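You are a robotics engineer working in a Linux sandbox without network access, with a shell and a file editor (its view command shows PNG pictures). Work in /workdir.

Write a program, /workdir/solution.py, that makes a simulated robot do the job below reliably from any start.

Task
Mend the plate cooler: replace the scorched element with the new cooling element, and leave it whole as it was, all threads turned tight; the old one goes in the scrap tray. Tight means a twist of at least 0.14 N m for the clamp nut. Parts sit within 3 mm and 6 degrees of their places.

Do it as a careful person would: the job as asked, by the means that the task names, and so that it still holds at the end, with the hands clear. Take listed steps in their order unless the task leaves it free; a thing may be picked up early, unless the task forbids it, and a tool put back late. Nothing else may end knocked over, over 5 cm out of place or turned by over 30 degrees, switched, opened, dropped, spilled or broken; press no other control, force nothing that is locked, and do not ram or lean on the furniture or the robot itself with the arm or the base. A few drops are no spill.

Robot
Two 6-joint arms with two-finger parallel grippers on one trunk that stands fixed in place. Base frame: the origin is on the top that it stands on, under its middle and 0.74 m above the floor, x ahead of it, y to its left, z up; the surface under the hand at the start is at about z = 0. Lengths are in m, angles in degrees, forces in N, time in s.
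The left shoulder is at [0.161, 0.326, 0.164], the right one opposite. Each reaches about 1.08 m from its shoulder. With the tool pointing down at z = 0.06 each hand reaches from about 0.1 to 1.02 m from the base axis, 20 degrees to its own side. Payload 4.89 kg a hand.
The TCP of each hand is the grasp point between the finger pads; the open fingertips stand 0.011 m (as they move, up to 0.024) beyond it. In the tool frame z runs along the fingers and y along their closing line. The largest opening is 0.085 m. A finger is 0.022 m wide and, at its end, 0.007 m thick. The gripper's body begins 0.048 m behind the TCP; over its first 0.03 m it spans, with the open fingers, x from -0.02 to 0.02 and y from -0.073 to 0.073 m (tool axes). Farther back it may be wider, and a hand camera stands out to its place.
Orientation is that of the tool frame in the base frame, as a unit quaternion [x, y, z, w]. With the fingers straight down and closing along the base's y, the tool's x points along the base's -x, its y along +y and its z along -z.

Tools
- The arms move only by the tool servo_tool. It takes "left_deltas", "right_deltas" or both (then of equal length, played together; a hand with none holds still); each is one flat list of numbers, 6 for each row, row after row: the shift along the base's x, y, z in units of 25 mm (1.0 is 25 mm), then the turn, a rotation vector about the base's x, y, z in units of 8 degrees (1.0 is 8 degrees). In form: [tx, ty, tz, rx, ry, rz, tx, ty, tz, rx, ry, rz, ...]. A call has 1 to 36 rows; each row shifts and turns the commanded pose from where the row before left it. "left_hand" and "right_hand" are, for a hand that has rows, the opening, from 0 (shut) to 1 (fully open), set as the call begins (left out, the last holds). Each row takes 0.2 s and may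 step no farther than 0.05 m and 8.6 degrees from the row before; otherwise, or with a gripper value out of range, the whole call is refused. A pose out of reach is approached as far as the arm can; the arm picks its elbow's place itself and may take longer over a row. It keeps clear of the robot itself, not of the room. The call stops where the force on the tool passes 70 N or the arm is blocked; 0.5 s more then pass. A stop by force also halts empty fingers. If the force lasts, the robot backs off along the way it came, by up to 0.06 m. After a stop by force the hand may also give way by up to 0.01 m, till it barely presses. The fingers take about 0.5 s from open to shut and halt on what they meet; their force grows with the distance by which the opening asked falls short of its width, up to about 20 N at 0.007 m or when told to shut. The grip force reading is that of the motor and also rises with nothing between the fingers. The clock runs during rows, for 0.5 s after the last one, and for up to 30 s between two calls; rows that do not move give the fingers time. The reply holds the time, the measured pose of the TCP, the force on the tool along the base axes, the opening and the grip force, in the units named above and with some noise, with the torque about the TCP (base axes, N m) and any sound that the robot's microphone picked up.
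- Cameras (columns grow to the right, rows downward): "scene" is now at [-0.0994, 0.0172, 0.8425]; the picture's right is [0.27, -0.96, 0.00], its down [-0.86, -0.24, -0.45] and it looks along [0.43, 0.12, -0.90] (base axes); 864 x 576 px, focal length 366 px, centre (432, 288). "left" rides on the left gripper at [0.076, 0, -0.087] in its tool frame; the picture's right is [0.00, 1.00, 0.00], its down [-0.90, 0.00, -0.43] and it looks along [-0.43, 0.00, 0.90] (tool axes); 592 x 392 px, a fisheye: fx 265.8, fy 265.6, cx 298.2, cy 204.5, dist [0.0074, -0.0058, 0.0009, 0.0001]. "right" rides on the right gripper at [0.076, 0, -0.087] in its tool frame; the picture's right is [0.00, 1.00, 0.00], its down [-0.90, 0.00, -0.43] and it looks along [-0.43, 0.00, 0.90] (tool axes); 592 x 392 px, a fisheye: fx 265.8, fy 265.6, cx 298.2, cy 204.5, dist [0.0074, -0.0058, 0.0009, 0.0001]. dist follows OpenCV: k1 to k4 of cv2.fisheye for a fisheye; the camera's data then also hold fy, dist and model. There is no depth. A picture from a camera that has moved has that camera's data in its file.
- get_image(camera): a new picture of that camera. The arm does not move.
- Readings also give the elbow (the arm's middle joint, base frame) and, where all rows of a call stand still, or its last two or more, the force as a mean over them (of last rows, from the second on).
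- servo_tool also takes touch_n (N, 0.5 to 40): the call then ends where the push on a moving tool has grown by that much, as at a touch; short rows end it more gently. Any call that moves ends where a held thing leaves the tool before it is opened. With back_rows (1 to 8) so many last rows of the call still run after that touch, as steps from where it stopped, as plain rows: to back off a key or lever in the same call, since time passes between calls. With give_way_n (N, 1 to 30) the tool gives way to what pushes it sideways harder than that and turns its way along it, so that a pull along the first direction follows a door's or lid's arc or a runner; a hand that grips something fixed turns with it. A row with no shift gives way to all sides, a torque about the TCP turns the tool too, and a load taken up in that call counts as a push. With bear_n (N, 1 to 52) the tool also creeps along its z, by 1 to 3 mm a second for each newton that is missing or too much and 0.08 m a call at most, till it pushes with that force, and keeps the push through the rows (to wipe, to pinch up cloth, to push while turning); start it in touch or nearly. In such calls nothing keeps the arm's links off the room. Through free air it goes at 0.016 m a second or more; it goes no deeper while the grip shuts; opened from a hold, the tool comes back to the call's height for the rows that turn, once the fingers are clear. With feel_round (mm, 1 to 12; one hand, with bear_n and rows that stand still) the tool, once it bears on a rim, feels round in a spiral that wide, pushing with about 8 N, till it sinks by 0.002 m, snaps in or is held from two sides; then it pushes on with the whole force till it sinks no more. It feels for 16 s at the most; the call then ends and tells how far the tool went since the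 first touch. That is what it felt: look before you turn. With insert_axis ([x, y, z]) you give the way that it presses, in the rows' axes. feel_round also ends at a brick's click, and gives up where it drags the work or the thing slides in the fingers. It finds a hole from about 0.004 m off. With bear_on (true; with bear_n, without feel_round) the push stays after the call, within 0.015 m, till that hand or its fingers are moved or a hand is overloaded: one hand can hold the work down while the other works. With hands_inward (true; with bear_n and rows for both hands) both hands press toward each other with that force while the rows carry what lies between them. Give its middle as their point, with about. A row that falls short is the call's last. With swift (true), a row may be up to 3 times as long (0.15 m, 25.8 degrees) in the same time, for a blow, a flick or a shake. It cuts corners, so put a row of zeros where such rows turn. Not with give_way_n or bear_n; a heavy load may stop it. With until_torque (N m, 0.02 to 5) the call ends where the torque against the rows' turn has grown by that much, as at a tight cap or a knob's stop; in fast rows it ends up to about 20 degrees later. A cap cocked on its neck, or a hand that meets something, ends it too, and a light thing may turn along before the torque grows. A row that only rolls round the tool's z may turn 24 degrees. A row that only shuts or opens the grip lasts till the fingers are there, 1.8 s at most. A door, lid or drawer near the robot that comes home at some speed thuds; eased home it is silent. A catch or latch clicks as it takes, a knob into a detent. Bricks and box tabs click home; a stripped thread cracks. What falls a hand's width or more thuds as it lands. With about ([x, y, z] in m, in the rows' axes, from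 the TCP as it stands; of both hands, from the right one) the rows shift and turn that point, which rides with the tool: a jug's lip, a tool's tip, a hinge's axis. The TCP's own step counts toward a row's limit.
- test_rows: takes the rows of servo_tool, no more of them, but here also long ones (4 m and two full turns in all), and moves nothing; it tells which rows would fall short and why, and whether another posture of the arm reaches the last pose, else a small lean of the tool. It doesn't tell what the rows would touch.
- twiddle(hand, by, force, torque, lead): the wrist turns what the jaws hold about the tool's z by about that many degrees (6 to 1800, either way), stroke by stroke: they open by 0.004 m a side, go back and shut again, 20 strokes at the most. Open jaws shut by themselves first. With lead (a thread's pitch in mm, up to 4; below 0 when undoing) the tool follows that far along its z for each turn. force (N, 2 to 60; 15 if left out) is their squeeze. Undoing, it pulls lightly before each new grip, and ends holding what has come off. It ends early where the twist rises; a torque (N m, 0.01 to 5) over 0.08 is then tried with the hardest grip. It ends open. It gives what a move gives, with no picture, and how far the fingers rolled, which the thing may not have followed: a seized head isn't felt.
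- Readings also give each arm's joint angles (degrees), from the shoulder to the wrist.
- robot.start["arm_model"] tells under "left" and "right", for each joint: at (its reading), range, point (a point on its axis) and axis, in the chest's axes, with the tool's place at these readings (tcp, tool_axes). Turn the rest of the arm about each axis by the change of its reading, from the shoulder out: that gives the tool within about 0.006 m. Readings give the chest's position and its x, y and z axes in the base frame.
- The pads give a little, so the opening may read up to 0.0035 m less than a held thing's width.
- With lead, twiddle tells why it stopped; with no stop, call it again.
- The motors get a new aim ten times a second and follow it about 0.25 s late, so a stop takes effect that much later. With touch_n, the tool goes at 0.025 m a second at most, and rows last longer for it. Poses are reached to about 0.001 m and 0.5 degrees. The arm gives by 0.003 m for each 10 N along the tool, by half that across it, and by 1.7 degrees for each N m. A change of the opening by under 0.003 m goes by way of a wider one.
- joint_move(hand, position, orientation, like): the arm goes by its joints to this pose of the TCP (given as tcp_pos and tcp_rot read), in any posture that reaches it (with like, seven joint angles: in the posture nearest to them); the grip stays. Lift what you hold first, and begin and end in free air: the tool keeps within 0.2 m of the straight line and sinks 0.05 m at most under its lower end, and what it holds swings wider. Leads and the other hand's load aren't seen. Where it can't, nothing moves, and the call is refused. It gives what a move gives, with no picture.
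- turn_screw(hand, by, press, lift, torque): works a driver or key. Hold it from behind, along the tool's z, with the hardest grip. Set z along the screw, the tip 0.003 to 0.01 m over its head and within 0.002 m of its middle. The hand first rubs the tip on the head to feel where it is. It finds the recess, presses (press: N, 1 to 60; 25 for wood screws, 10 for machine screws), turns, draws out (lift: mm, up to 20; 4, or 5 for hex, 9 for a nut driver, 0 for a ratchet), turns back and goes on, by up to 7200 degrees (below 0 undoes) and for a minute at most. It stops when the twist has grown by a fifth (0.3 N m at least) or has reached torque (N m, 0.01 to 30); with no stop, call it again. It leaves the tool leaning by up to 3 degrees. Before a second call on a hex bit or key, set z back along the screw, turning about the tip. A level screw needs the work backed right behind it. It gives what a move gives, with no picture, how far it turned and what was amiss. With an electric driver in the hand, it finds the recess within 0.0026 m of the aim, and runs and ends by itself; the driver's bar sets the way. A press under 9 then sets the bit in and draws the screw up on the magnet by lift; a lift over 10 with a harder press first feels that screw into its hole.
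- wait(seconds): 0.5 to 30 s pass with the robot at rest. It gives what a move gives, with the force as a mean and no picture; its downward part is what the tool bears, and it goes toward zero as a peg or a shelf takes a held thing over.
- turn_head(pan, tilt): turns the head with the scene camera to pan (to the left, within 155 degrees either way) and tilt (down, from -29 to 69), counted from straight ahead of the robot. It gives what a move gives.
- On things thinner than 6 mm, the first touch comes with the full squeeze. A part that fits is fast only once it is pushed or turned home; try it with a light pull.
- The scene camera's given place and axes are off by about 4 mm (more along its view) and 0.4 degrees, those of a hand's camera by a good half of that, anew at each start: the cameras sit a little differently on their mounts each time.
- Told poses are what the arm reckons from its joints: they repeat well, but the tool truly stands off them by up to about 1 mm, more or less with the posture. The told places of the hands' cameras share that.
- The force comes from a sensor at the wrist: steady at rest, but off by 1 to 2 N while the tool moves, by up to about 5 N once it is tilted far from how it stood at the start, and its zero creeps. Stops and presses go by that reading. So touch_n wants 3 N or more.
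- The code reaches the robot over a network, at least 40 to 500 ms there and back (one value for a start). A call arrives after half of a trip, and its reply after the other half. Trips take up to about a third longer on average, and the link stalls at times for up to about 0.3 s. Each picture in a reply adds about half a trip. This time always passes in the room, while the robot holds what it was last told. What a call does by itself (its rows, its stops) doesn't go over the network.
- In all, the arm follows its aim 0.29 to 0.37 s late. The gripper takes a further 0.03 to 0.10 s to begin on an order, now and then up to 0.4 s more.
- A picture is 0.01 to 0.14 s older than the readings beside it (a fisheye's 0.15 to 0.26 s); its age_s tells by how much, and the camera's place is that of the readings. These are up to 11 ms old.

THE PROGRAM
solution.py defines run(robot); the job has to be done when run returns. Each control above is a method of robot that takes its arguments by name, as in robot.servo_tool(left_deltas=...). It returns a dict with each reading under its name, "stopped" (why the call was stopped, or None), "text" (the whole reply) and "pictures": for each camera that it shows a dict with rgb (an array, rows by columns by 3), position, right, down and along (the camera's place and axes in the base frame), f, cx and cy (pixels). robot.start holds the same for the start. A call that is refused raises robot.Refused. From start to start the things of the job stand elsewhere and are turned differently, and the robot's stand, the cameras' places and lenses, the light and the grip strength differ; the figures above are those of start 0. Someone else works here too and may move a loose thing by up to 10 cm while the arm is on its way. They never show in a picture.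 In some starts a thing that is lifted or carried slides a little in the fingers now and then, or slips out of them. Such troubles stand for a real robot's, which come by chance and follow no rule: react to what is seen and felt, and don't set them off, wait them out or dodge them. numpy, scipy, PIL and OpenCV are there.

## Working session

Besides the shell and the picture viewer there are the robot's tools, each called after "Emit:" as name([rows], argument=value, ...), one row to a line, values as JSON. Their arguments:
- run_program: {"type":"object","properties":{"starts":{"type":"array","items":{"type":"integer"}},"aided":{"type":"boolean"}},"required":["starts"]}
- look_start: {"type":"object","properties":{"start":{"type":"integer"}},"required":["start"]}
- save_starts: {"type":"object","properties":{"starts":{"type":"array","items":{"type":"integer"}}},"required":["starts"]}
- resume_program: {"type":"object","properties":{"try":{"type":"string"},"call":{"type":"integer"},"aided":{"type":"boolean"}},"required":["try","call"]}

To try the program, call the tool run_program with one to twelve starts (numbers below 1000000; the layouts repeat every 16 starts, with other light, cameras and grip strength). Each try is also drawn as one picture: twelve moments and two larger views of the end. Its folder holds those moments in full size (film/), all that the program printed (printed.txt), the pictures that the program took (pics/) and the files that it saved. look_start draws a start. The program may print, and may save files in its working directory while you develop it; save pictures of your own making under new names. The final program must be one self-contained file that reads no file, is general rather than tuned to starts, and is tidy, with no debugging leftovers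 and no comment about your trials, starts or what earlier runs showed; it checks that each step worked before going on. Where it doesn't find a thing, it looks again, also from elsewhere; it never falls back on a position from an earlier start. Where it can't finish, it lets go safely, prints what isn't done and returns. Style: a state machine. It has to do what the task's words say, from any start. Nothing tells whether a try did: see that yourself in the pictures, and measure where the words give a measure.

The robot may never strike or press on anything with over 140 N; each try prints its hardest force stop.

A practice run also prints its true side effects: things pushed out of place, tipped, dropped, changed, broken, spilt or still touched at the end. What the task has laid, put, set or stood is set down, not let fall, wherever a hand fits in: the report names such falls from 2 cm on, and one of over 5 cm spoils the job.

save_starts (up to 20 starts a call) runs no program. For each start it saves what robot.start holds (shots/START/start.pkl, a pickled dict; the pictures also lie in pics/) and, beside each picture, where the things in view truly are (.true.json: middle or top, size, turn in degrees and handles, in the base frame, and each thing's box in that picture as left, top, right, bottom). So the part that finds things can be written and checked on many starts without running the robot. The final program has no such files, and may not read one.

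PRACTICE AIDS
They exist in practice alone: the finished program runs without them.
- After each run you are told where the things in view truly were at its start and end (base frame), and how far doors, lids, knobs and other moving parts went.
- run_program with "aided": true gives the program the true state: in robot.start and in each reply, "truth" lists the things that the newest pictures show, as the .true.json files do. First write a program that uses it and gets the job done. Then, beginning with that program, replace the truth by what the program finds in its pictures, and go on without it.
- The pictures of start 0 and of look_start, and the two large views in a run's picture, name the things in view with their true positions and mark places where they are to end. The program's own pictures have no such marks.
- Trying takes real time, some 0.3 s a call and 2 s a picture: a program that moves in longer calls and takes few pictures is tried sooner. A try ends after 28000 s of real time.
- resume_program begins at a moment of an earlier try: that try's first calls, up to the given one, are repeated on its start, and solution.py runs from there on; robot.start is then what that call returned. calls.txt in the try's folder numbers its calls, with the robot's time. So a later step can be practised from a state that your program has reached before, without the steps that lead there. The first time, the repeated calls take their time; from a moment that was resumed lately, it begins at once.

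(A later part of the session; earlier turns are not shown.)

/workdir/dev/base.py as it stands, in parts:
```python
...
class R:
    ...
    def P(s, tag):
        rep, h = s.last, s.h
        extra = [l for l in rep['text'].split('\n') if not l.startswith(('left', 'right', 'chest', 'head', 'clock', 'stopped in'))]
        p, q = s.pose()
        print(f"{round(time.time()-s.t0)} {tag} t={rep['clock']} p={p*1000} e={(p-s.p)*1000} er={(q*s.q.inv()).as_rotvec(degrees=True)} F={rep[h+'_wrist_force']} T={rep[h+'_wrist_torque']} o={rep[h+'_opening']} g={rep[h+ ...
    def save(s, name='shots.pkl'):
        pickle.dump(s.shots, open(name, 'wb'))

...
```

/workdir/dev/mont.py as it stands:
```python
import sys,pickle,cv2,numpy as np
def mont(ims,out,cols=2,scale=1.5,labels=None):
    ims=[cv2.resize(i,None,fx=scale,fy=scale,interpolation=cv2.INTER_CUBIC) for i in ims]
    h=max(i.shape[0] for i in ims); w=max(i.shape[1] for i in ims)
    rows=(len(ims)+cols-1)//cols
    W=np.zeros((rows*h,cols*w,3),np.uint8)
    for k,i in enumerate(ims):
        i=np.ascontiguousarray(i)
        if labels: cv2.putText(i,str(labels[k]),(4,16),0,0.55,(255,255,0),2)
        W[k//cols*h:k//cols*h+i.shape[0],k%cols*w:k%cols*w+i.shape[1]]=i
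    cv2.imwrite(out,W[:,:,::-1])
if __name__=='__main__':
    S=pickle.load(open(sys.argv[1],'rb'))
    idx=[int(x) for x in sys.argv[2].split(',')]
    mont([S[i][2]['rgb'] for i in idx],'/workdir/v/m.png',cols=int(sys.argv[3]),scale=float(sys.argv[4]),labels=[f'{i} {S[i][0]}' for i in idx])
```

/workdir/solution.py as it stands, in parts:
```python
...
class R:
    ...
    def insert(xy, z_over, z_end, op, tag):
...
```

```bash
cd /workdir; d=$(ls -d runs/*_start5 | tail -1); echo $d; grep -v '^$' $d/printed.txt | sed 's/stopped in row [0-9]* (right hand): //; s/er=\[[^]]*\]//' | cut -c1-210
```

```text
runs/008_start5
1 old precise [-0.2  0.2  0.5] t=335.5 p=[250.5 120.2  67.5] e=[-0.2  0.2  0.5]  F=[-0.1, 1.0, 0.6] T=[-0.14, -0.01, 0.01] o=0.0515 g=0.1 st= []
3 at old t=337.1 p=[250.7 120.3  59.2] e=[0.  0.3 0.2]  F=[-0.4, 0.7, 0.4] T=[-0.1, -0.06, 0.01] o=0.0515 g=0.0 st= []
4 grip t=338.9 p=[250.7 120.1  59.1] e=[0.  0.1 0.1]  F=[-0.2, 0.5, 0.4] T=[-0.06, -0.03, 0.01] o=0.04 g=22.7 st= []
    old held [('scorched element', [0.25, 0.12, 0.13], -90.0, 0), ('cold plate', [0.251, 0.12, 0.062], -90.0, 0)]
13 put t=347.1 p=[ 220.1 -100.2   37.5] e=[ 0.1 -0.2  0. ]  F=[0.1, 0.5, 0.7] T=[-0.07, -0.01, 0.0] o=0.04 g=23.1 st=the force on the tool changed by as much as was asked; the  []
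    scorched down [('scorched element', [0.22, -0.1, 0.017], -90.0, 0)]
    cooling above [('cooling element', [0.215, 0.31, 0.022], -90.0, 0)]
25 cooling precise [-0.2  0.8 -0.4] t=362.6 p=[214.8 310.8  50.3] e=[-0.2  0.8 -0.4]  F=[-0.1, 1.1, 0.3] T=[-0.16, -0.01, 0.02] o=0.0512 g=0.1 st= []
26 cooling precise [ 0.  -0.6  0. ] t=364.2 p=[215.  309.4  50.7] e=[-0.2  0.2  0. ]  F=[-0.2, 0.6, 0.0] T=[-0.07, -0.03, 0.01] o=0.0512 g=0.1 st= []
27 cooling precise [ 0.8  0.3 -0.2] t=365.8 p=[215.8 310.3  50.5] e=[ 0.6  0.5 -0.2]  F=[0.0, 0.5, 0.1] T=[-0.07, 0.0, 0.0] o=0.0512 g=0.0 st= []
28 cooling precise [-0.3  0.5  0.3] t=367.4 p=[214.7 310.5  51. ] e=[0.3 1.  0.3]  F=[-0.5, 0.1, 0.0] T=[-0.02, -0.08, 0.0] o=0.0512 g=0.1 st= []
28 at cooling t=368.6 p=[214.7 310.4  42.3] e=[ 0.3  0.9 -0.4]  F=[0.3, 0.2, 0.3] T=[-0.01, 0.04, 0.01] o=0.0512 g=0.0 st= []
30 grip t=370.3 p=[214.7 310.4  42.5] e=[ 0.3  0.9 -0.2]  F=[0.2, 0.4, 0.6] T=[-0.05, 0.03, 0.01] o=0.04 g=22.4 st= []
32 up t=372.9 p=[214.4 310.  160.3] e=[0.  0.5 0.3]  F=[-0.1, 1.0, -0.8] T=[-0.14, -0.01, -0.01] o=0.04 g=23.0 st= []
36 cooling precise [0.1 0.3 0.2] t=378.2 p=[250.8 120.3  66.9] e=[0.1 0.3 0.2]  F=[0.4, 0.5, 0.2] T=[-0.07, 0.07, 0.01] o=0.04 g=22.7 st= []
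37 cooling precise [0.  0.2 0.2] t=379.8 p=[250.7 120.2  66.9] e=[0.1 0.5 0.2]  F=[0.2, 0.5, 0.1] T=[-0.07, 0.04, 0.0] o=0.04 g=22.9 st= []
    cooling over [('cooling element', [0.251, 0.12, 0.047], -89.0, 2)]
39 insert 58.7 t=381.4 p=[250.6 120.6  61.6] e=[0.  0.9 0. ]  F=[-0.8, 0.6, -0.2] T=[-0.07, -0.02, -0.01] o=0.04 g=22.5 st=the force on the tool changed by as much as was asked; the  []
    cooling in [('cooling element', [0.251, 0.121, 0.042], -89.0, 2), ('cold plate', [0.251, 0.12, 0.062], -90.0, 0)]
    cooling after [('cooling element', [0.251, 0.121, 0.039], -90.0, 0)]
    sink above [('heat sink', [0.38, 0.39, 0.023], -90.0, 0)]
47 sink precise [0.5  0.4  0.36] t=392.2 p=[380.5 390.4  38.4] e=[0.5  0.4  0.36]  F=[-0.1, 0.9, 0.3] T=[-0.13, -0.01, 0.01] o=0.072 g=0.1 st= []
48 sink precise [-0.5   0.3   0.06] t=393.8 p=[379.5 390.3  38.1] e=[0.   0.7  0.06]  F=[0.2, 0.7, 0.0] T=[-0.1, 0.03, 0.01] o=0.072 g=0.2 st= []
48 sink precise [0.5  0.5  0.26] t=395.4 p=[380.5 390.5  38.3] e=[0.5  1.2  0.26]  F=[0.2, 0.5, -0.2] T=[-0.08, 0.02, 0.01] o=0.072 g=0.1 st= []
50 sink precise [-0.3  -0.6   0.66] t=396.9 p=[379.7 389.4  38.7] e=[0.2  0.6  0.66]  F=[0.1, 0.2, 0.4] T=[-0.03, 0.02, 0.01] o=0.072 g=0.0 st= []
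50 at sink t=398.1 p=[379.7 389.3  30. ] e=[ 0.2   0.5  -0.04]  F=[0.1, 0.8, 0.2] T=[-0.11, 0.01, 0.01] o=0.072 g=0.0 st= []
52 grip t=399.9 p=[379.6 389.4  30.4] e=[0.1  0.6  0.36]  F=[-0.1, 0.1, 0.6] T=[-0.02, -0.05, 0.01] o=0.0589 g=23.1 st= []
54 up t=402.5 p=[379.6 389.5 145.2] e=[0.1 0.7 0.2]  F=[0.0, 0.5, -1.4] T=[-0.08, 0.01, -0.02] o=0.0589 g=22.7 st= []
58 sink precise [0.2  0.3  0.76] t=407.8 p=[250.9 120.3 134.8] e=[0.2  0.3  0.76]  F=[-0.3, 0.7, -0.7] T=[-0.1, -0.05, 0.01] o=0.0589 g=22.7 st= []
59 sink precise [0.2  0.   0.66] t=409.4 p=[250.9 120.  134.7] e=[0.4  0.3  0.66]  F=[-0.3, 0.7, -0.8] T=[-0.09, -0.04, 0.01] o=0.0589 g=22.7 st= []
    sink over [('heat sink', [0.252, 0.12, 0.127], -90.0, 0)]
61 insert 60.0 t=410.9 p=[250.4 120.3 131.2] e=[-0.1  0.6  0. ]  F=[0.7, 0.6, -1.3] T=[-0.07, 0.09, -0.02] o=0.0589 g=22.4 st=the force on the tool changed by as much as was asked; the  []
72 feel t=422.4 p=[249.3 118.5  61. ] e=[0. 0. 0.]  F=[1.7, 2.3, 0.8] T=[-0.11, 0.04, -0.01] o=0.0589 g=22.5 st=it sank and bears again, or is held from two sides; the com ['the right tool went since the first 
73 insert t=423.5 p=[249.1 118.6  61. ] e=[0. 0. 0.]  F=[0.4, 1.2, 1.0] T=[-0.12, 0.04, -0.01] o=0.0589 g=23.0 st=the force on the tool changed by as much as was asked; the  []
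    sink in [('heat sink', [0.25, 0.119, 0.054], -90.0, 0), ('cold plate', [0.25, 0.119, 0.062], -90.0, 0)]
    sink after [('heat sink', [0.25, 0.119, 0.054], -90.0, 0)]
    fan above [('square fan', [0.381, 0.27, 0.021], -90.0, 0)]
81 fan precise [-0.5  -0.4  -0.44] t=433.7 p=[380.  269.6  39.1] e=[-0.5  -0.4  -0.44]  F=[-0.1, 0.4, 0.7] T=[-0.05, -0.03, 0.0] o=0.0723 g=0.2 st= []
82 fan precise [ 0.7  -0.1  -0.24] t=435.3 p=[381.2 269.9  39.3] e=[ 0.2  -0.5  -0.24]  F=[0.1, 0.7, 0.3] T=[-0.09, 0.01, 0.0] o=0.0723 g=0.0 st= []
82 fan precise [-0.5   0.4  -0.24] t=436.9 p=[380.  270.4  39.3] e=[-0.3  -0.1  -0.24]  F=[0.1, 0.7, 0.1] T=[-0.09, 0.0, 0.0] o=0.0723 g=0.0 st= []
83 fan precise [-0.4  -0.4  -0.14] t=438.4 p=[380.1 269.6  39.4] e=[-0.7  -0.5  -0.14]  F=[0.0, 0.9, -0.1] T=[-0.13, 0.0, 0.0] o=0.0723 g=0.1 st= []
84 at fan t=439.6 p=[381.1 269.4  31.1] e=[ 0.3  -0.7  -0.44]  F=[-0.4, 0.9, 0.1] T=[-0.13, -0.07, 0.01] o=0.0723 g=0.0 st= []
85 grip t=441.4 p=[380.9 269.3  31.3] e=[ 0.1  -0.8  -0.24]  F=[-0.2, 0.8, 0.3] T=[-0.1, -0.03, 0.0] o=0.0592 g=22.6 st= []
88 up t=444.0 p=[380.7 269.3 144.8] e=[-0.1 -0.8 -0.2]  F=[-0.4, 0.8, -1.0] T=[-0.1, -0.07, -0.01] o=0.0592 g=22.5 st= []
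91 fan precise [-0.5   0.   -0.24] t=448.7 p=[250.2 120.  135.3] e=[-0.5   0.   -0.24]  F=[0.3, 0.6, -0.3] T=[-0.08, 0.03, 0.01] o=0.0592 g=22.2 st= []
92 fan precise [ 0.3  -0.1  -0.44] t=450.4 p=[251.  119.9 135.1] e=[-0.2  -0.1  -0.44]  F=[-0.2, 0.7, -0.1] T=[-0.1, -0.04, 0.0] o=0.0592 g=23.1 st= []
93 fan precise [-0.3  -0.1  -0.24] t=451.9 p=[250.4 119.9 135.3] e=[-0.5  -0.2  -0.24]  F=[-0.1, 0.9, -0.8] T=[-0.13, -0.01, 0.01] o=0.0592 g=23.0 st= []
94 fan precise [ 0.6   0.   -0.44] t=453.5 p=[251.3 120.  135.1] e=[ 0.1  -0.2  -0.44]  F=[0.0, 0.9, -0.4] T=[-0.12, 0.01, 0.0] o=0.0592 g=22.7 st= []
    fan over [('square fan', [0.252, 0.12, 0.125], -90.0, 0)]
96 insert 85.5 t=455.0 p=[250.3 119.9 131.3] e=[-0.9 -0.3  0. ]  F=[0.2, 0.0, -1.1] T=[-0.03, 0.02, -0.01] o=0.0592 g=22.9 st=the force on the tool changed by as much as was asked; the  []
107 feel t=465.1 p=[250.2 118.7  86. ] e=[0. 0. 0.]  F=[-0.9, 1.2, 0.7] T=[-0.11, -0.07, 0.05] o=0.0589 g=22.5 st=it sank and bears again, or is held from two sides; the com ['the right tool went since the firs
109 insert t=466.2 p=[250.3 118.7  86. ] e=[0. 0. 0.]  F=[-0.2, 0.8, 1.1] T=[-0.11, -0.03, 0.01] o=0.0589 g=23.1 st=the force on the tool changed by as much as was asked; the  []
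    fan in [('square fan', [0.251, 0.119, 0.076], -90.0, 0), ('cold plate', [0.25, 0.12, 0.062], -90.0, 0)]
    fan after [('square fan', [0.25, 0.119, 0.076], -90.0, 0)]
    guard above [('filter guard', [0.381, -0.18, 0.016], -90.0, 0)]
117 guard precise [ 0.1   0.   -0.14] t=477.1 p=[ 380.6 -180.    38.9] e=[ 0.1   0.   -0.14]  F=[-0.1, 0.8, 0.0] T=[-0.12, -0.01, 0.01] o=0.0733 g=0.1 st= []
117 at guard t=478.2 p=[ 380.6 -179.7   30.2] e=[ 0.1   0.3  -0.84]  F=[-0.1, 0.5, 0.3] T=[-0.08, -0.03, 0.01] o=0.0733 g=0.0 st= []
118 grip t=480.0 p=[ 380.6 -179.7   30.3] e=[ 0.1   0.3  -0.74]  F=[-0.1, 0.9, 0.2] T=[-0.14, -0.02, 0.01] o=0.0592 g=22.8 st= []
121 up t=482.6 p=[ 380.  -179.7  144.4] e=[-0.5  0.3 -0.6]  F=[-0.1, 0.4, -1.1] T=[-0.06, -0.02, -0.01] o=0.0592 g=22.5 st= []
125 guard precise [-0.5   0.1  -0.24] t=488.1 p=[250.2 120.1 134.8] e=[-0.5   0.1  -0.24]  F=[0.1, 0.5, 0.0] T=[-0.06, 0.02, 0.0] o=0.0592 g=23.1 st= []
126 guard precise [ 0.5   0.1  -0.94] t=489.6 p=[251.2 120.1 134.1] e=[ 0.    0.2  -0.94]  F=[0.1, 0.5, -0.3] T=[-0.08, 0.0, 0.01] o=0.0592 g=23.0 st= []
127 guard precise [-0.4   0.   -0.54] t=491.2 p=[250.3 120.  134.5] e=[-0.4   0.2  -0.54]  F=[-0.2, 0.4, -0.2] T=[-0.07, -0.03, 0.0] o=0.0592 g=22.8 st= []
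128 guard precise [ 0.5   0.   -0.94] t=492.8 p=[251.2 120.  134.1] e=[ 0.1   0.2  -0.94]  F=[-0.1, 0.3, 0.1] T=[-0.04, -0.02, 0.0] o=0.0592 g=22.8 st= []
    guard over [('filter guard', [0.251, 0.12, 0.119], -90.0, 0)]
130 insert 105.0 t=494.2 p=[251.4 120.2 131.7] e=[0.3 0.4 0. ]  F=[0.1, 0.9, 0.9] T=[-0.11, -0.01, 0.01] o=0.0592 g=22.9 st=the force on the tool changed by as much as was asked; the  []
138 feel t=500.5 p=[250.9 118.8 105. ] e=[0. 0. 0.]  F=[-0.3, 0.5, 1.2] T=[-0.08, -0.06, 0.01] o=0.0592 g=22.9 st=it sank and bears again, or is held from two sides; the com ['the right tool went since the firs
140 insert t=501.6 p=[250.9 118.8 105. ] e=[0. 0. 0.]  F=[-0.2, 0.7, 1.3] T=[-0.09, -0.04, 0.01] o=0.0592 g=22.6 st=the force on the tool changed by as much as was asked; the  []
    guard in [('filter guard', [0.251, 0.119, 0.09], -90.0, 0), ('cold plate', [0.251, 0.12, 0.062], -90.0, 0)]
    guard after [('filter guard', [0.251, 0.119, 0.09], -90.0, 0)]
    collar above [('stud collar', [0.331, -0.08, 0.017], -71.0, 0), ('stud collar', [0.391, -0.08, 0.017], -61.0, 0)]
149 collar precise [ 0.3  0.1 -0.1] t=511.5 p=[331.3 -79.9  44.4] e=[ 0.3  0.1 -0.1]  F=[-0.3, 0.3, 0.3] T=[-0.05, -0.05, 0.01] o=0.0256 g=0.0 st= []
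150 collar precise [ 0.  -0.2 -0.2] t=513.1 p=[331.  -80.2  44.3] e=[ 0.3 -0.1 -0.2]  F=[0.2, 0.6, 0.2] T=[-0.09, 0.02, 0.01] o=0.0256 g=0.0 st= []
151 at collar t=514.3 p=[331.1 -80.1  36.7] e=[0.4 0.  0.2]  F=[0.0, 0.4, 0.4] T=[-0.05, 0.0, 0.01] o=0.0256 g=0.0 st= []
152 grip t=515.4 p=[331.1 -80.1  36.8] e=[0.4 0.  0.3]  F=[-0.1, 0.1, 0.4] T=[-0.02, -0.01, 0.01] o=0.012 g=22.6 st= []
156 up t=518.2 p=[330.9 -80.4 159.3] e=[ 0.2 -0.3 -0.7]  F=[-0.3, 0.5, -0.6] T=[-0.08, -0.04, -0.02] o=0.012 g=23.1 st= []
161 collar precise [ 0.1 -0.4 -0.7] t=523.1 p=[275.8 144.6 139.8] e=[ 0.1 -0.4 -0.7]  F=[-0.1, 0.6, 0.1] T=[-0.08, -0.02, 0.01] o=0.012 g=22.3 st= []
163 collar precise [ 0.1  0.  -0.7] t=524.7 p=[275.8 145.  139.8] e=[ 0.2 -0.4 -0.7]  F=[0.0, 0.6, 0.4] T=[-0.09, 0.0, 0.0] o=0.012 g=23.0 st= []
    collar over [('stud collar', [0.276, 0.145, 0.12], -70.0, 0), ('stud collar', [0.391, -0.08, 0.017], -61.0, 0)]
166 insert 119.5 t=527.2 p=[275.7 144.9 120.1] e=[ 0.1 -0.5  0. ]  F=[-0.1, 0.4, 1.5] T=[-0.08, -0.04, 0.0] o=0.012 g=23.0 st=the force on the tool changed by as much as was asked; the  []
    collar in [('stud collar', [0.276, 0.145, 0.1], -70.0, 0), ('stud collar', [0.391, -0.08, 0.017], -61.0, 0), ('cold plate', [0.251, 0.12, 0.062], -90.0, 0)]
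    collar after [('stud collar', [0.276, 0.145, 0.1], -69.0, 0), ('stud collar', [0.391, -0.08, 0.017], -61.0, 0)]
    collar above [('stud collar', [0.276, 0.145, 0.1], -69.0, 0), ('stud collar', [0.391, -0.08, 0.017], -61.0, 0)]
175 collar precise [-0.4 -0.2  0.2] t=537.1 p=[390.6 -80.2  44.7] e=[-0.4 -0.2  0.2]  F=[-0.5, 0.8, 0.1] T=[-0.11, -0.07, 0.01] o=0.0253 g=0.1 st= []
176 collar precise [-0.3 -0.1  0.1] t=538.6 p=[390.7 -80.1  44.6] e=[-0.7 -0.3  0.1]  F=[0.2, 0.6, -0.2] T=[-0.08, 0.02, 0.01] o=0.0253 g=0.0 st= []
177 collar precise [ 0.7 -0.2  0.2] t=540.2 p=[391.7 -80.2  44.7] e=[-0.  -0.5  0.2]  F=[-0.5, 0.4, -0.1] T=[-0.07, -0.07, 0.0] o=0.0253 g=0.1 st= []
178 collar precise [-0.1 -0.1 -0.2] t=541.8 p=[390.9 -80.1  44.3] e=[-0.1 -0.6 -0.2]  F=[-0.4, 0.6, 0.2] T=[-0.09, -0.06, 0.0] o=0.0253 g=0.1 st= []
179 at collar t=542.9 p=[391.1 -80.   36.2] e=[ 0.1 -0.5 -0.3]  F=[-0.4, 0.7, 0.1] T=[-0.11, -0.06, 0.01] o=0.0253 g=0.1 st= []
180 grip t=544.1 p=[391.  -80.   36.2] e=[-0.  -0.5 -0.3]  F=[-0.5, 0.5, 0.4] T=[-0.08, -0.08, 0.01] o=0.0125 g=22.4 st= []
183 up t=546.9 p=[390.1 -79.9 159.3] e=[-0.9 -0.4 -0.7]  F=[-0.2, 0.9, -1.0] T=[-0.14, -0.05, -0.01] o=0.0125 g=22.9 st= []
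187 collar precise [-0.4  0.2 -0.4] t=552.0 p=[225.3  95.2 140.1] e=[-0.4  0.2 -0.4]  F=[0.1, 0.5, 0.0] T=[-0.07, 0.02, 0.02] o=0.0125 g=22.4 st= []
188 collar precise [-0.4  0.3 -0.1] t=553.6 p=[225.3  95.3 140.4] e=[-0.8  0.5 -0.1]  F=[-0.6, 0.3, -0.3] T=[-0.04, -0.1, 0.01] o=0.0125 g=23.2 st= []
189 collar precise [-0.2  0.  -0.3] t=555.1 p=[225.5  95.  140.2] e=[-1.   0.5 -0.3]  F=[0.1, 0.4, -0.3] T=[-0.06, 0.01, 0.02] o=0.0125 g=23.3 st= []
    collar over [('stud collar', [0.276, 0.145, 0.1], -69.0, 0), ('stud collar', [0.226, 0.095, 0.121], -63.0, 0)]
194 insert 119.5 t=557.6 p=[225.7  94.4 119.7] e=[-0.8 -0.1  0. ]  F=[-0.2, 0.5, 0.8] T=[-0.05, -0.05, 0.01] o=0.0125 g=22.5 st=the force on the tool changed by as much as was asked; the  []
    collar in [('stud collar', [0.276, 0.145, 0.1], -70.0, 0), ('stud collar', [0.226, 0.095, 0.1], -64.0, 0), ('cold plate', [0.251, 0.12, 0.062], -90.0, 0)]
    collar after [('stud collar', [0.276, 0.145, 0.1], -70.0, 0), ('stud collar', [0.226, 0.095, 0.1], -64.0, 0)]
    nut above [('clamp nut', [0.331, -0.011, 0.019], 116.0, 0), ('clamp nut', [0.391, -0.011, 0.019], 116.0, 0)]
203 nut precise [-0.6  0.  -0.6] t=567.5 p=[330.4 -11.   44.4] e=[-0.6  0.  -0.6]  F=[0.0, 0.6, 0.2] T=[-0.09, 0.0, 0.01] o=0.0344 g=0.0 st= []
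204 nut precise [ 0.4 -0.1 -0.6] t=569.0 p=[331.4 -11.1  44.4] e=[-0.2 -0.1 -0.6]  F=[-0.2, 0.6, 0.0] T=[-0.11, -0.03, 0.01] o=0.0344 g=0.2 st= []
205 nut precise [ 0.4 -0.1 -0.5] t=570.6 p=[331.4 -11.1  44.5] e=[ 0.2 -0.2 -0.5]  F=[0.2, 0.4, 0.1] T=[-0.07, 0.03, 0.01] o=0.0344 g=0.0 st= []
206 nut precise [-0.8 -0.2 -0.6] t=572.2 p=[330.2 -11.2  44.4] e=[-0.6 -0.4 -0.6]  F=[-0.3, 0.8, 0.2] T=[-0.12, -0.05, 0.01] o=0.0344 g=0.1 st= []
206 at nut t=573.4 p=[330.2 -11.3  36.1] e=[-0.6 -0.5 -0.9]  F=[0.1, 0.5, 0.5] T=[-0.07, 0.01, 0.02] o=0.0344 g=0.1 st= []
208 grip t=574.7 p=[330.2 -11.3  36.1] e=[-0.6 -0.5 -0.9]  F=[-0.3, 0.6, 0.5] T=[-0.08, -0.06, 0.02] o=0.0195 g=22.4 st= []
211 up t=577.5 p=[330.5 -11.1 159.8] e=[-0.3 -0.3 -0.2]  F=[0.1, 0.5, -0.9] T=[-0.07, 0.0, -0.01] o=0.0195 g=22.7 st= []
218 nut precise [-0.6 -0.1 -0.4] t=584.5 p=[275.1 144.9 140.6] e=[-0.6 -0.1 -0.4]  F=[0.0, 0.9, 0.1] T=[-0.13, -0.01, 0.0] o=0.0195 g=22.9 st= []
220 nut precise [0.3 0.4 0.4] t=586.1 p=[276.  145.4 141.4] e=[-0.3  0.3  0.4]  F=[-0.5, 0.7, 0.0] T=[-0.13, -0.08, 0.0] o=0.0195 g=22.6 st= []
221 nut precise [-0.7  0.1  0.1] t=587.7 p=[275.  145.1 141.1] e=[-1.   0.4  0.1]  F=[-0.2, 0.4, -0.2] T=[-0.07, -0.03, 0.0] o=0.0195 g=22.7 st= []
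223 nut precise [ 0.2  0.2 -0.1] t=589.2 p=[275.9 145.2 140.9] e=[-0.8  0.6 -0.1]  F=[0.0, 0.5, 0.1] T=[-0.08, 0.0, 0.01] o=0.0195 g=22.8 st= []
    nut over [('clamp nut', [0.275, 0.145, 0.123], -36.0, 0), ('clamp nut', [0.391, -0.011, 0.019], 116.0, 0)]
226 nut touch t=591.2 p=[276.  144.8 135.2] e=[-0.7  0.2  0. ]  F=[-0.1, 1.0, 0.7] T=[-0.17, 0.03, 0.01] o=0.0195 g=22.3 st=the force on the tool changed by as much as was asked; the  []
[('clamp nut', [0.276, 0.145, 0.118], -36.0, 0), ('clamp nut', [0.391, -0.011, 0.019], 116.0, 0)]
228 press t=592.2 p=[276.  144.7 135.1] e=[-0.7  0.1  0.9]  F=[0.1, 0.4, 2.9] T=[-0.26, -0.07, 0.02] o=0.0195 g=22.3 st= []
238 stroke t=597.3 p=[275.8 144.7 134.5] e=[-0.9  0.1  0.3]  F=[0.2, 0.6, -0.1] T=[-0.09, -0.05, 0.03] o=0.0192 g=22.9 st= []
[('clamp nut', [0.276, 0.145, 0.117], 3.0, 0), ('clamp nut', [0.391, -0.011, 0.019], 116.0, 0)]
240 pull t=598.9 p=[275.4 144.7 135.2] e=[-1.3  0.1 -2. ]  F=[-1.6, 0.3, -6.8] T=[-0.03, 0.0, -0.02] o=0.0195 g=23.4 st= []
248 shut t=606.0 p=[275.8 144.8 134.5] e=[-0.9   0.2  -0.08]  F=[-0.3, 0.4, -0.5] T=[-0.05, -0.06, -0.02] o=0.02 g=6.4 st= []
260 stroke t=612.5 p=[275.7 144.7 134.2] e=[-1.    0.1  -0.38]  F=[-0.5, 0.5, -2.2] T=[-0.12, -0.05, 0.02] o=0.0195 g=6.6 st= []
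[('clamp nut', [0.275, 0.145, 0.117], 48.0, 0), ('clamp nut', [0.391, -0.011, 0.019], 116.0, 0)]
268 shut t=619.6 p=[275.7 144.5 134.3] e=[-1.   -0.1   0.34]  F=[-0.4, 1.3, -0.4] T=[-0.14, 0.0, -0.01] o=0.02 g=6.9 st= []
279 stroke t=624.8 p=[275.8 144.5 133.6] e=[-0.9  -0.1  -0.36]  F=[-0.5, 0.6, -0.1] T=[-0.07, -0.04, -0.01] o=0.0195 g=5.9 st= []
[('clamp nut', [0.276, 0.145, 0.116], 93.0, 0), ('clamp nut', [0.391, -0.011, 0.019], 116.0, 0)]
286 shut t=630.9 p=[276.2 144.6 133.2] e=[-0.5   0.   -0.14]  F=[-0.4, 0.3, -0.1] T=[-0.09, -0.07, 0.0] o=0.02 g=8.5 st= []
301 stroke t=637.3 p=[275.8 144.6 132.9] e=[-0.9   0.   -0.44]  F=[-0.6, 0.5, -0.4] T=[-0.09, -0.05, 0.01] o=0.0192 g=8.1 st= []
[('clamp nut', [0.276, 0.145, 0.115], 137.0, 0), ('clamp nut', [0.391, -0.011, 0.019], 116.0, 0)]
307 shut t=643.6 p=[275.8 144.4 133.8] e=[-0.9  -0.2   1.08]  F=[-3.3, 0.4, -0.1] T=[-0.11, -0.02, -0.01] o=0.02 g=8.7 st= []
317 stroke t=648.4 p=[275.8 144.5 133.2] e=[-0.9  -0.1   0.48]  F=[0.5, 0.5, -0.9] T=[-0.1, -0.04, 0.04] o=0.0192 g=7.8 st= []
[('clamp nut', [0.276, 0.145, 0.114], -177.0, 0), ('clamp nut', [0.391, -0.011, 0.019], 116.0, 0)]
325 shut t=655.5 p=[275.7 144.6 132. ] e=[-1.   0.  -0.1]  F=[0.1, 0.6, -0.6] T=[-0.04, -0.06, 0.0] o=0.02 g=8.4 st= []
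336 stroke t=661.1 p=[275.6 144.3 131.7] e=[-1.1 -0.3 -0.4]  F=[-0.8, 0.9, -3.1] T=[-0.13, -0.09, 0.0] o=0.0192 g=6.8 st= []
[('clamp nut', [0.276, 0.145, 0.114], -132.0, 0), ('clamp nut', [0.391, -0.011, 0.019], 116.0, 0)]
344 shut t=668.2 p=[275.8 144.6 131.3] e=[-0.9   0.   -0.18]  F=[-0.3, 0.9, -0.5] T=[-0.06, 0.01, -0.02] o=0.02 g=8.5 st= []
354 stroke t=673.1 p=[275.8 144.6 130.9] e=[0. 0. 0.]  F=[-0.7, 0.0, 0.2] T=[-0.06, -0.06, 0.02] o=0.0192 g=7.6 st=the torque grew by the amount asked; the commanded pose is []
[('clamp nut', [0.276, 0.145, 0.113], -32.0, 0), ('clamp nut', [0.391, -0.011, 0.019], 116.0, 0)]
381 twiddle t=695.4 p=[275.3 144.4 130.4] e=[0. 0. 0.]  F=[-0.2, 0.3, -0.7] T=[-0.06, -0.03, 0.01] o=0.0296 g=0.0 st=the twist at the wrist rose to the torque asked for ['fingers rolled: 66.0', 'strokes: 3', 's
[('clamp nut', [0.275, 0.145, 0.113], -132.0, 0), ('clamp nut', [0.391, -0.011, 0.019], 116.0, 0)]
24.597627832404676 [56.4, 18.4, 0.0, 96.5, 114.8, 90.2, 31.8]
    nut above [('clamp nut', [0.275, 0.145, 0.113], -132.0, 0), ('clamp nut', [0.391, -0.011, 0.019], 116.0, 0)]
387 nut precise [0.2 0.1 0. ] t=705.1 p=[391.2 -10.9  45. ] e=[0.2 0.1 0. ]  F=[-0.7, 0.2, -0.3] T=[-0.03, -0.1, 0.02] o=0.0336 g=0.0 st= []
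388 at nut t=706.3 p=[391.1 -10.8  36.6] e=[ 0.1  0.2 -0.4]  F=[-0.6, 0.6, -0.1] T=[-0.08, -0.09, 0.03] o=0.0336 g=0.1 st= []
389 grip t=707.5 p=[391.1 -10.8  36.7] e=[ 0.1  0.2 -0.3]  F=[-0.8, 0.5, 0.2] T=[-0.08, -0.13, 0.02] o=0.0195 g=22.9 st= []
392 up t=710.2 p=[391.2 -10.8 160.4] e=[0.2 0.2 0.4]  F=[0.0, 0.5, -0.9] T=[-0.07, -0.01, 0.0] o=0.0195 g=22.7 st= []
400 nut precise [ 0.4 -0.2  0.7] t=717.5 p=[226.1  94.8 141.7] e=[ 0.4 -0.2  0.7]  F=[-0.3, 1.0, -0.3] T=[-0.15, -0.04, 0.03] o=0.0192 g=22.5 st= []
401 nut precise [0.4 0.1 0.6] t=719.1 p=[226.1  95.1 141.6] e=[ 0.8 -0.1  0.6]  F=[0.1, 1.0, -0.4] T=[-0.14, 0.02, 0.02] o=0.0192 g=23.0 st= []
402 nut precise [-0.7  0.4  0.5] t=720.6 p=[225.   95.4 141.5] e=[0.1 0.3 0.5]  F=[-0.3, 0.8, -0.5] T=[-0.13, -0.04, 0.01] o=0.0192 g=23.2 st= []
404 nut precise [ 0.4 -0.4  0.4] t=722.2 p=[226.1  94.6 141.4] e=[ 0.5 -0.1  0.4]  F=[-0.2, 0.7, -0.2] T=[-0.11, -0.03, 0.02] o=0.0192 g=23.1 st= []
    nut over [('clamp nut', [0.275, 0.145, 0.113], -132.0, 0), ('clamp nut', [0.226, 0.095, 0.128], -37.0, 0)]
407 nut touch t=724.6 p=[225.7  94.5 131.4] e=[ 0.1 -0.2  0. ]  F=[0.2, 0.3, 0.1] T=[-0.06, 0.03, 0.02] o=0.0192 g=22.7 st=the force on the tool changed by as much as was asked; the  []
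[('clamp nut', [0.276, 0.145, 0.113], -131.0, 0), ('clamp nut', [0.226, 0.095, 0.118], -37.0, 0)]
409 press t=725.6 p=[225.7  94.5 131.3] e=[ 0.1 -0.2  0.9]  F=[-0.2, 0.1, 2.8] T=[-0.1, 0.01, 0.02] o=0.0192 g=22.4 st= []
419 stroke t=730.3 p=[225.8  94.4 130.4] e=[ 0.2 -0.3  0. ]  F=[0.1, 0.8, -0.3] T=[-0.11, -0.01, 0.05] o=0.0192 g=22.8 st= []
[('clamp nut', [0.276, 0.145, 0.113], -131.0, 0), ('clamp nut', [0.226, 0.095, 0.117], 3.0, 0)]
422 pull t=731.9 p=[225.7  94.7 131.2] e=[ 0.1  0.  -2.2]  F=[0.2, 1.3, -6.6] T=[-0.1, 0.16, 0.01] o=0.0192 g=22.3 st= []
431 shut t=739.3 p=[225.9  94.9 130.9] e=[0.3  0.2  0.12]  F=[-0.2, 0.3, -0.1] T=[-0.05, -0.06, -0.01] o=0.0195 g=6.1 st= []
444 stroke t=745.7 p=[225.8  95.  130.2] e=[ 0.2   0.3  -0.58]  F=[-0.5, 0.1, -0.6] T=[-0.02, -0.11, 0.01] o=0.0192 g=5.1 st= []
[('clamp nut', [0.276, 0.145, 0.113], -131.0, 0), ('clamp nut', [0.226, 0.095, 0.116], 47.0, 0)]
450 shut t=751.8 p=[225.8  94.6 129.6] e=[ 0.2  -0.1  -0.56]  F=[-3.5, 0.4, 0.1] T=[-0.12, -0.04, -0.01] o=0.0195 g=6.1 st= []
461 stroke t=757.4 p=[225.9  94.6 129.3] e=[ 0.3  -0.1  -0.86]  F=[0.5, 1.0, -0.5] T=[-0.09, 0.04, 0.03] o=0.0192 g=5.4 st= []
[('clamp nut', [0.276, 0.145, 0.113], -131.0, 0), ('clamp nut', [0.226, 0.095, 0.116], 93.0, 0)]
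469 shut t=764.4 p=[225.7  94.9 129. ] e=[ 0.1   0.2  -0.54]  F=[0.1, 0.3, 0.0] T=[-0.05, 0.01, 0.0] o=0.0195 g=6.6 st= []
483 stroke t=770.0 p=[225.9  94.8 128.7] e=[ 0.3   0.1  -0.84]  F=[0.1, 1.0, -0.2] T=[-0.08, -0.04, 0.02] o=0.0192 g=6.2 st= []
[('clamp nut', [0.276, 0.145, 0.113], -131.0, 0), ('clamp nut', [0.226, 0.095, 0.115], 138.0, 0)]
492 shut t=777.0 p=[225.4  94.5 128.3] e=[-0.2  -0.2  -0.62]  F=[-0.3, 1.2, -0.2] T=[-0.13, -0.05, 0.01] o=0.02 g=6.2 st= []
502 stroke t=780.9 p=[225.3  94.4 127.9] e=[0. 0. 0.]  F=[0.4, 0.9, -0.4] T=[-0.2, 0.06, 0.04] o=0.0192 g=5.8 st=the torque grew by the amount asked; the commanded pose is []
[('clamp nut', [0.275, 0.145, 0.113], -131.0, 0), ('clamp nut', [0.226, 0.095, 0.114], -56.0, 0)]
524 twiddle t=797.5 p=[225.7  94.3 128.2] e=[0. 0. 0.]  F=[-0.3, 1.3, -0.6] T=[-0.19, -0.05, 0.01] o=0.0291 g=0.0 st= ['fingers rolled: 180.0', 'strokes: 3']
[('clamp nut', [0.276, 0.145, 0.113], -131.0, 0), ('clamp nut', [0.226, 0.094, 0.114], 125.0, 0)]
12.857474044971804 [57.8, 10.3, 0.0, 107.3, 117.5, 90.1, 44.9]
```

```bash
cd /workdir; cat > dev/vis0.py <<'E'
import numpy as np, cv2, pickle
from scipy.spatial.transform import Rotation as Rot
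from scipy.optimize import least_squares
np.set_printoptions(suppress=True, precision=3, linewidth=200)

class View:
    def __init__(s, pic, mount=None):
        s.rgb = pic['rgb'].astype(np.float32)
        s.axes0 = np.array([pic['right'], pic['down'], pic['along']], float)
        u, _, vt = np.linalg.svd(s.axes0); s.axes0 = u @ vt
        s.pos0 = np.array(pic['position'], float)
        s.f = np.array([pic['f'], pic.get('fy', pic['f'])]); s.c = np.array([pic['cx'], pic['cy']])
        s.dist = pic.get('dist') if pic.get('model') == 'fisheye' else None
        s.set(np.zeros(6) if mount is None else mount)
    def set(s, m):
        s.pos = s.pos0 + m[:3] @ s.axes0
        s.axes = Rot.from_rotvec(m[3:]).as_matrix() @ s.axes0
    def project(s, P):
        q = (np.asarray(P) - s.pos) @ s.axes.T
        if s.dist is None: return q[..., :2] / q[..., 2:] * s.f + s.c
        r = np.hypot(q[..., 0], q[..., 1]) + 1e-12; t = np.arctan2(r, q[..., 2]); k = s.dist; t2 = t * t
        td = t * (1 + t2 * (k[0] + t2 * (k[1] + t2 * (k[2] + t2 * k[3]))))
        return q[..., :2] * (td / r)[..., None] * s.f + s.c
    def ortho(s, c, z, half, res):
        g = np.arange(-half, half + res / 2, res)
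        X, Y = np.meshgrid(c[0] + g, c[1] + g, indexing='ij')
        uv = s.project(np.stack([X, Y, np.full_like(X, z)], -1)).astype(np.float32)
        return cv2.remap(s.rgb, uv[..., 0], uv[..., 1], cv2.INTER_CUBIC).clip(0, 255)

def sample(img, uv):
    uv = uv.astype(np.float32)
    from scipy.ndimage import map_coordinates
    return map_coordinates(img, [uv[..., 1], uv[..., 0]], order=1, mode='nearest')

def square(h, z, n=14, span=0.85):
    t = np.linspace(-span, span, n) * h; P = []; N = []
    for a in ((1, 0), (0, 1), (-1, 0), (0, -1)):
        a = np.array(a); b = np.array([-a[1], a[0]])
        for x in t: P.append([*(a * h + b * x), z]); N.append([*a, 0])
    return np.array(P), np.array(N, float)
def circle(r, z, n=32, c=(0, 0)):
    a = (np.arange(n) + .5) * 2 * np.pi / n; N = np.stack([np.cos(a), np.sin(a), 0 * a], 1)
    return N * r + [c[0], c[1], z], N
def place(P, x, y, yaw):
    return Rot.from_euler('z', yaw).apply(P) + [x, y, 0]
def edges(v, img, P, N, reach=3):
    T = np.cross([0, 0, 1], N)
    uv = v.project(P); t = v.project(P + T * 1e-4) - uv; t /= np.linalg.norm(t, axis=1)[:, None]
    n = np.stack([t[:, 1], -t[:, 0]], 1); n *= np.sign(((v.project(P + N * 1e-4) - uv) * n).sum(1))[:, None]
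    d = np.arange(-reach - 1, reach + 1.01, 0.25)
    pr = sum(sample(img, uv[:, None] + n[:, None] * d[None, :, None] + t[:, None] * k) for k in (-1, 0, 1)) / 3
    from scipy.ndimage import gaussian_filter1d
    g = -gaussian_filter1d(pr, 2.5, axis=1, order=1, mode='nearest') * 4
    i = g[:, 4:-4].argmax(1) + 4; j = np.arange(len(i)); a, b, c = g[j, i - 1], g[j, i], g[j, i + 1]
    off = d[i] + 0.25 * 0.5 * (a - c) / np.minimum(a - 2 * b + c, -1e-6)
    ok = (b >= a) & (b >= c)
    return uv + n * off[:, None], n, b * ok
E
cat > dev/t1.py <<'E'
import sys; sys.path.insert(0,'dev')
from vis0 import *
from mont import mont
S=pickle.load(open('runs/007_start0/shots.pkl','rb'))
ims=[View(S[i][2]).ortho((0.3,0.17),0.094,0.045,0.0002).astype(np.uint8) for i in (2,3,4,5)]
ims+=[View(S[i][2]).ortho((0.3,0.17),0.026,0.07,0.0002*0.07/0.045).astype(np.uint8) for i in (2,3,4,5)]
mont(ims,'v/m.png',4,1)
E
python3 dev/t1.py
```

```text
(no output)
```

View /workdir/v/m.png

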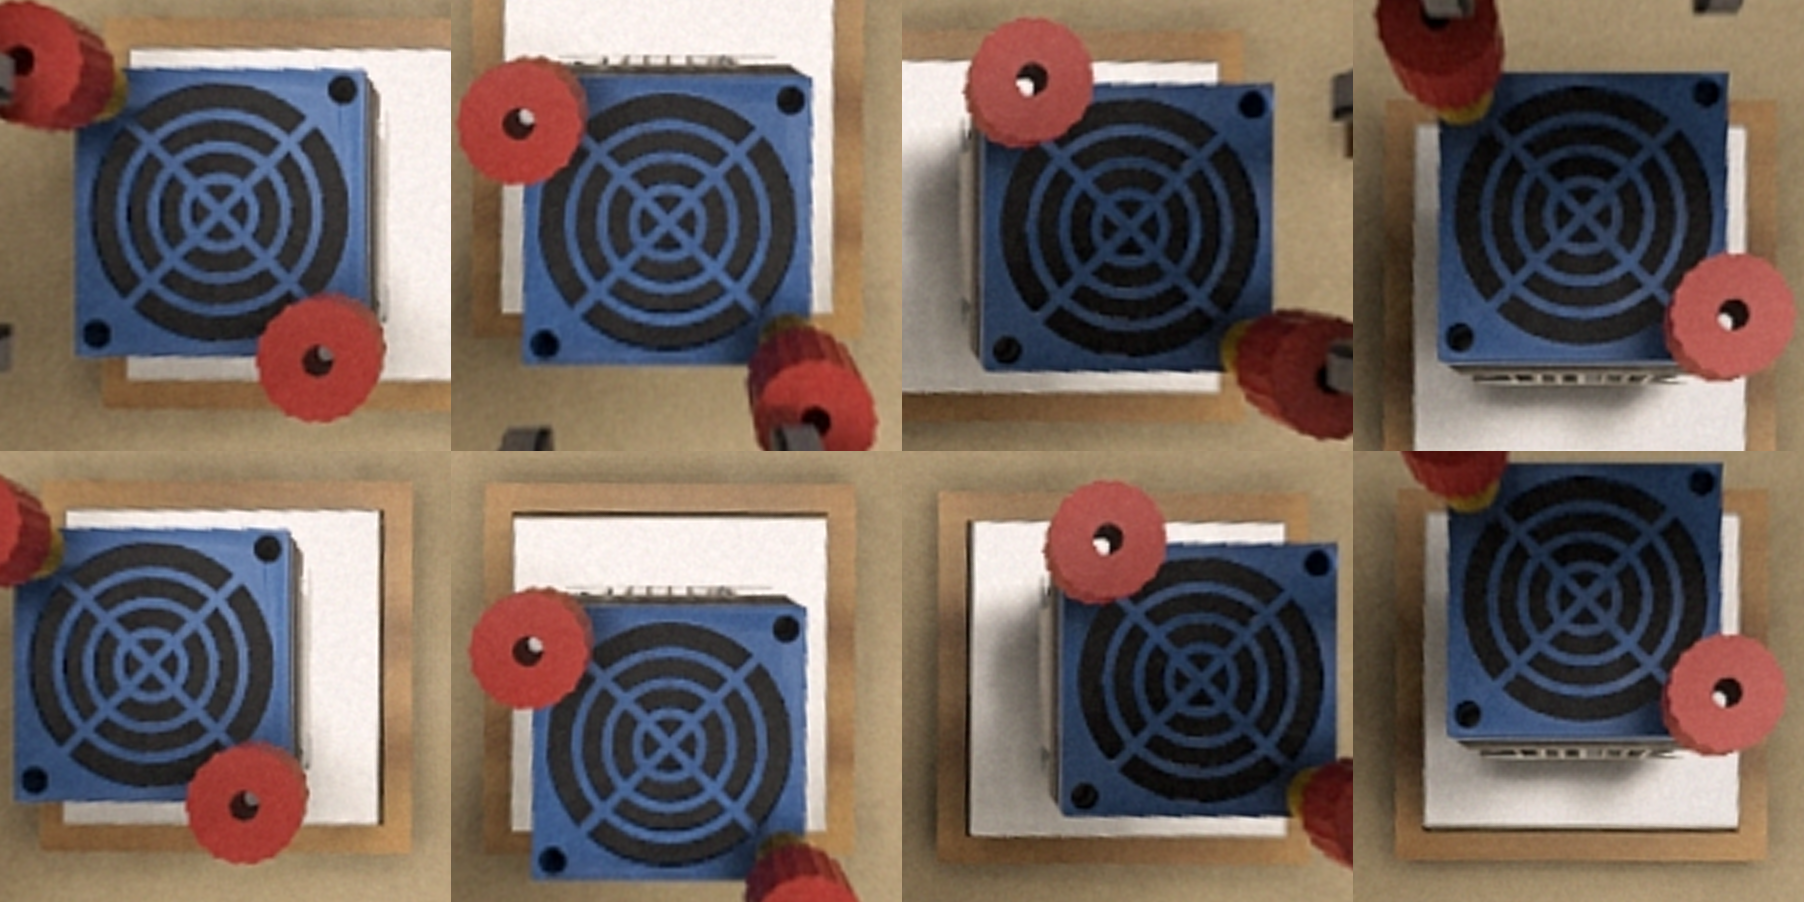

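```bash
cd /workdir; cat > dev/t2.py <<'E'
import sys; sys.path.insert(0,'dev')
from vis0 import *
for run,c in (('007_start0',(0.3,0.17)),('007_start5',(0.25,0.12))):
    S=pickle.load(open(f'runs/{run}/shots.pkl','rb'))
    V=[View(S[i][2]) for i in (1,2,3,4,5)]
    def models(q):
        out=[]
        P,N=square(q['hg'],0.0944); out.append(('blue',P,N,'g'))
        P,N=circle(q['r0'],0.0944,40); out.append(('blue',P,-N,'g'))
        for k in ('r1','r2','r3'):
            P,N=circle(q[k]+q['w'],0.0944,32); out.append(('blue',P,N,'g'))
            P,N=circle(q[k]-q['w'],0.0944,32); out.append(('blue',P,-N,'g'))
        P,N=square(q['hp'],q['zp'],20); out.append(('white',P,N,'p'))
        res=[]
        for ch,P,N,w in out:
            res.append((ch,place(P,q['x'+w],q['y'+w],q['a'+w]),place(N,0,0,q['a'+w])))
        return res
    q=dict(hg=.0295,r0=.0256,r1=.0074,r2=.0136,r3=.02,w=.001,hp=.05,zp=.025,xg=c[0],yg=c[1],ag=0,xp=c[0],yp=c[1],ap=0)
    keys=list(q); x=np.r_[np.zeros(6),[q[k] for k in keys]]
    for it,reach in enumerate((7,7,5,3,2,2,1.5,1.5)):
        q=dict(zip(keys,x[6:])); M=models(q); obs=[]
        for v in V:
            v.set(x[:6]); ch={'blue':v.rgb[...,2]-v.rgb[...,0],'white':v.rgb[...,2]}
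            for mi,(n,P,N) in enumerate(M):
                if it<3 and 0<mi<8: continue
                uv,nn,g=edges(v,ch[n],P,N,reach); ok=g>(6 if n=='blue' else 12); obs.append((v,mi,ok,uv[ok],nn[ok]))
        x0=x.copy()
        def f(x):
            M=models(dict(zip(keys,x[6:]))); r=[]
            for v in V: v.set(x[:6])
            for v,mi,ok,uv,nn in obs: r.append(((v.project(M[mi][1][ok])-uv)*nn).sum(1))
            return np.concatenate(r+[x[:3]/0.002*0.3,x[3:6]/0.004*0.3,(x[6:14]-x0[6:14])*(3000 if it<3 else 10)])
        s=least_squares(f,x,loss='cauchy',f_scale=max(0.3,reach/5),x_scale=0.001); x=s.x
    print(run,'mount',x[:3]*1000,np.degrees(x[3:6]),{k:round(v*1000,2) for k,v in zip(keys,x[6:])},'med',np.median(abs(s.fun)),len(s.fun))
    np.save(f'dev/mount_{run}.npy',x[:6])
    i=0
    for v,mi,ok,uv,nn in obs:
        r=s.fun[i:i+len(uv)]; i+=len(uv)
        if mi in (0,1,8): print((V.index(v),mi,len(uv),round(np.median(r),2),round(np.median(abs(r)),2)),end=' ')
    print()
E
python3 dev/t2.py | sed 's/np.float64//g'
```

```text
007_start0 mount [16.22   3.993 -5.776] [ -0.298   7.892 -17.291] {'hg': (30.13), 'r0': (26.78), 'r1': (7.09), 'r2': (13.72), 'r3': (20.35), 'w': (1.26), 'hp': (51.38), 'zp': (20.87), 'xg': (299.02), 'yg': (169.74), 'ag': (-335.33), 'xp': (299.09), 'yp': (169.53), 'ap': (-334.95)} med 0.18971604598480238 1602
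(0, 0, 46, (0.04), (0.24)) (0, 1, 35, (-0.13), (0.14)) (0, 8, 60, (0.22), (0.22)) (1, 0, 45, (-0.06), (0.13)) (1, 1, 36, (0.09), (0.22)) (1, 8, 61, (-0.13), (0.21)) (2, 0, 47, (0.13), (0.41)) (2, 1, 35, (-0.05), (0.25)) (2, 8, 61, (-0.05), (0.15)) (3, 0, 44, (0.08), (0.24)) (3, 1, 34, (0.0), (0.16)) (3, 8, 58, (-0.11), (0.24)) (4, 0, 45, (-0.15), (0.3)) (4, 1, 34, (0.05), (0.14)) (4, 8, 58, (0.08), (0.3)) 
007_start5 mount [-0.072 -2.243  1.556] [ 0.61  -0.149 -0.09 ] {'hg': (29.33), 'r0': (25.99), 'r1': (6.93), 'r2': (13.37), 'r3': (19.83), 'w': (1.33), 'hp': (48.55), 'zp': (29.55), 'xg': (249.96), 'yg': (119.01), 'ag': (0.03), 'xp': (249.93), 'yp': (118.84), 'ap': (-1.96)} med 0.1977263468935701 1565
(0, 0, 47, (-0.21), (0.37)) (0, 1, 35, (0.02), (0.13)) (0, 8, 61, (-0.15), (0.17)) (1, 0, 46, (0.12), (0.48)) (1, 1, 36, (0.01), (0.15)) (1, 8, 59, (-0.12), (0.25)) (2, 0, 47, (0.14), (0.26)) (2, 1, 35, (0.01), (0.06)) (2, 8, 59, (0.1), (0.18)) (3, 0, 44, (-0.0), (0.29)) (3, 1, 33, (0.03), (0.36)) (3, 8, 57, (-0.05), (0.77)) (4, 0, 44, (-0.08), (0.44)) (4, 1, 34, (-0.11), (0.25)) (4, 8, 55, (0.19), (0.35)) 
```

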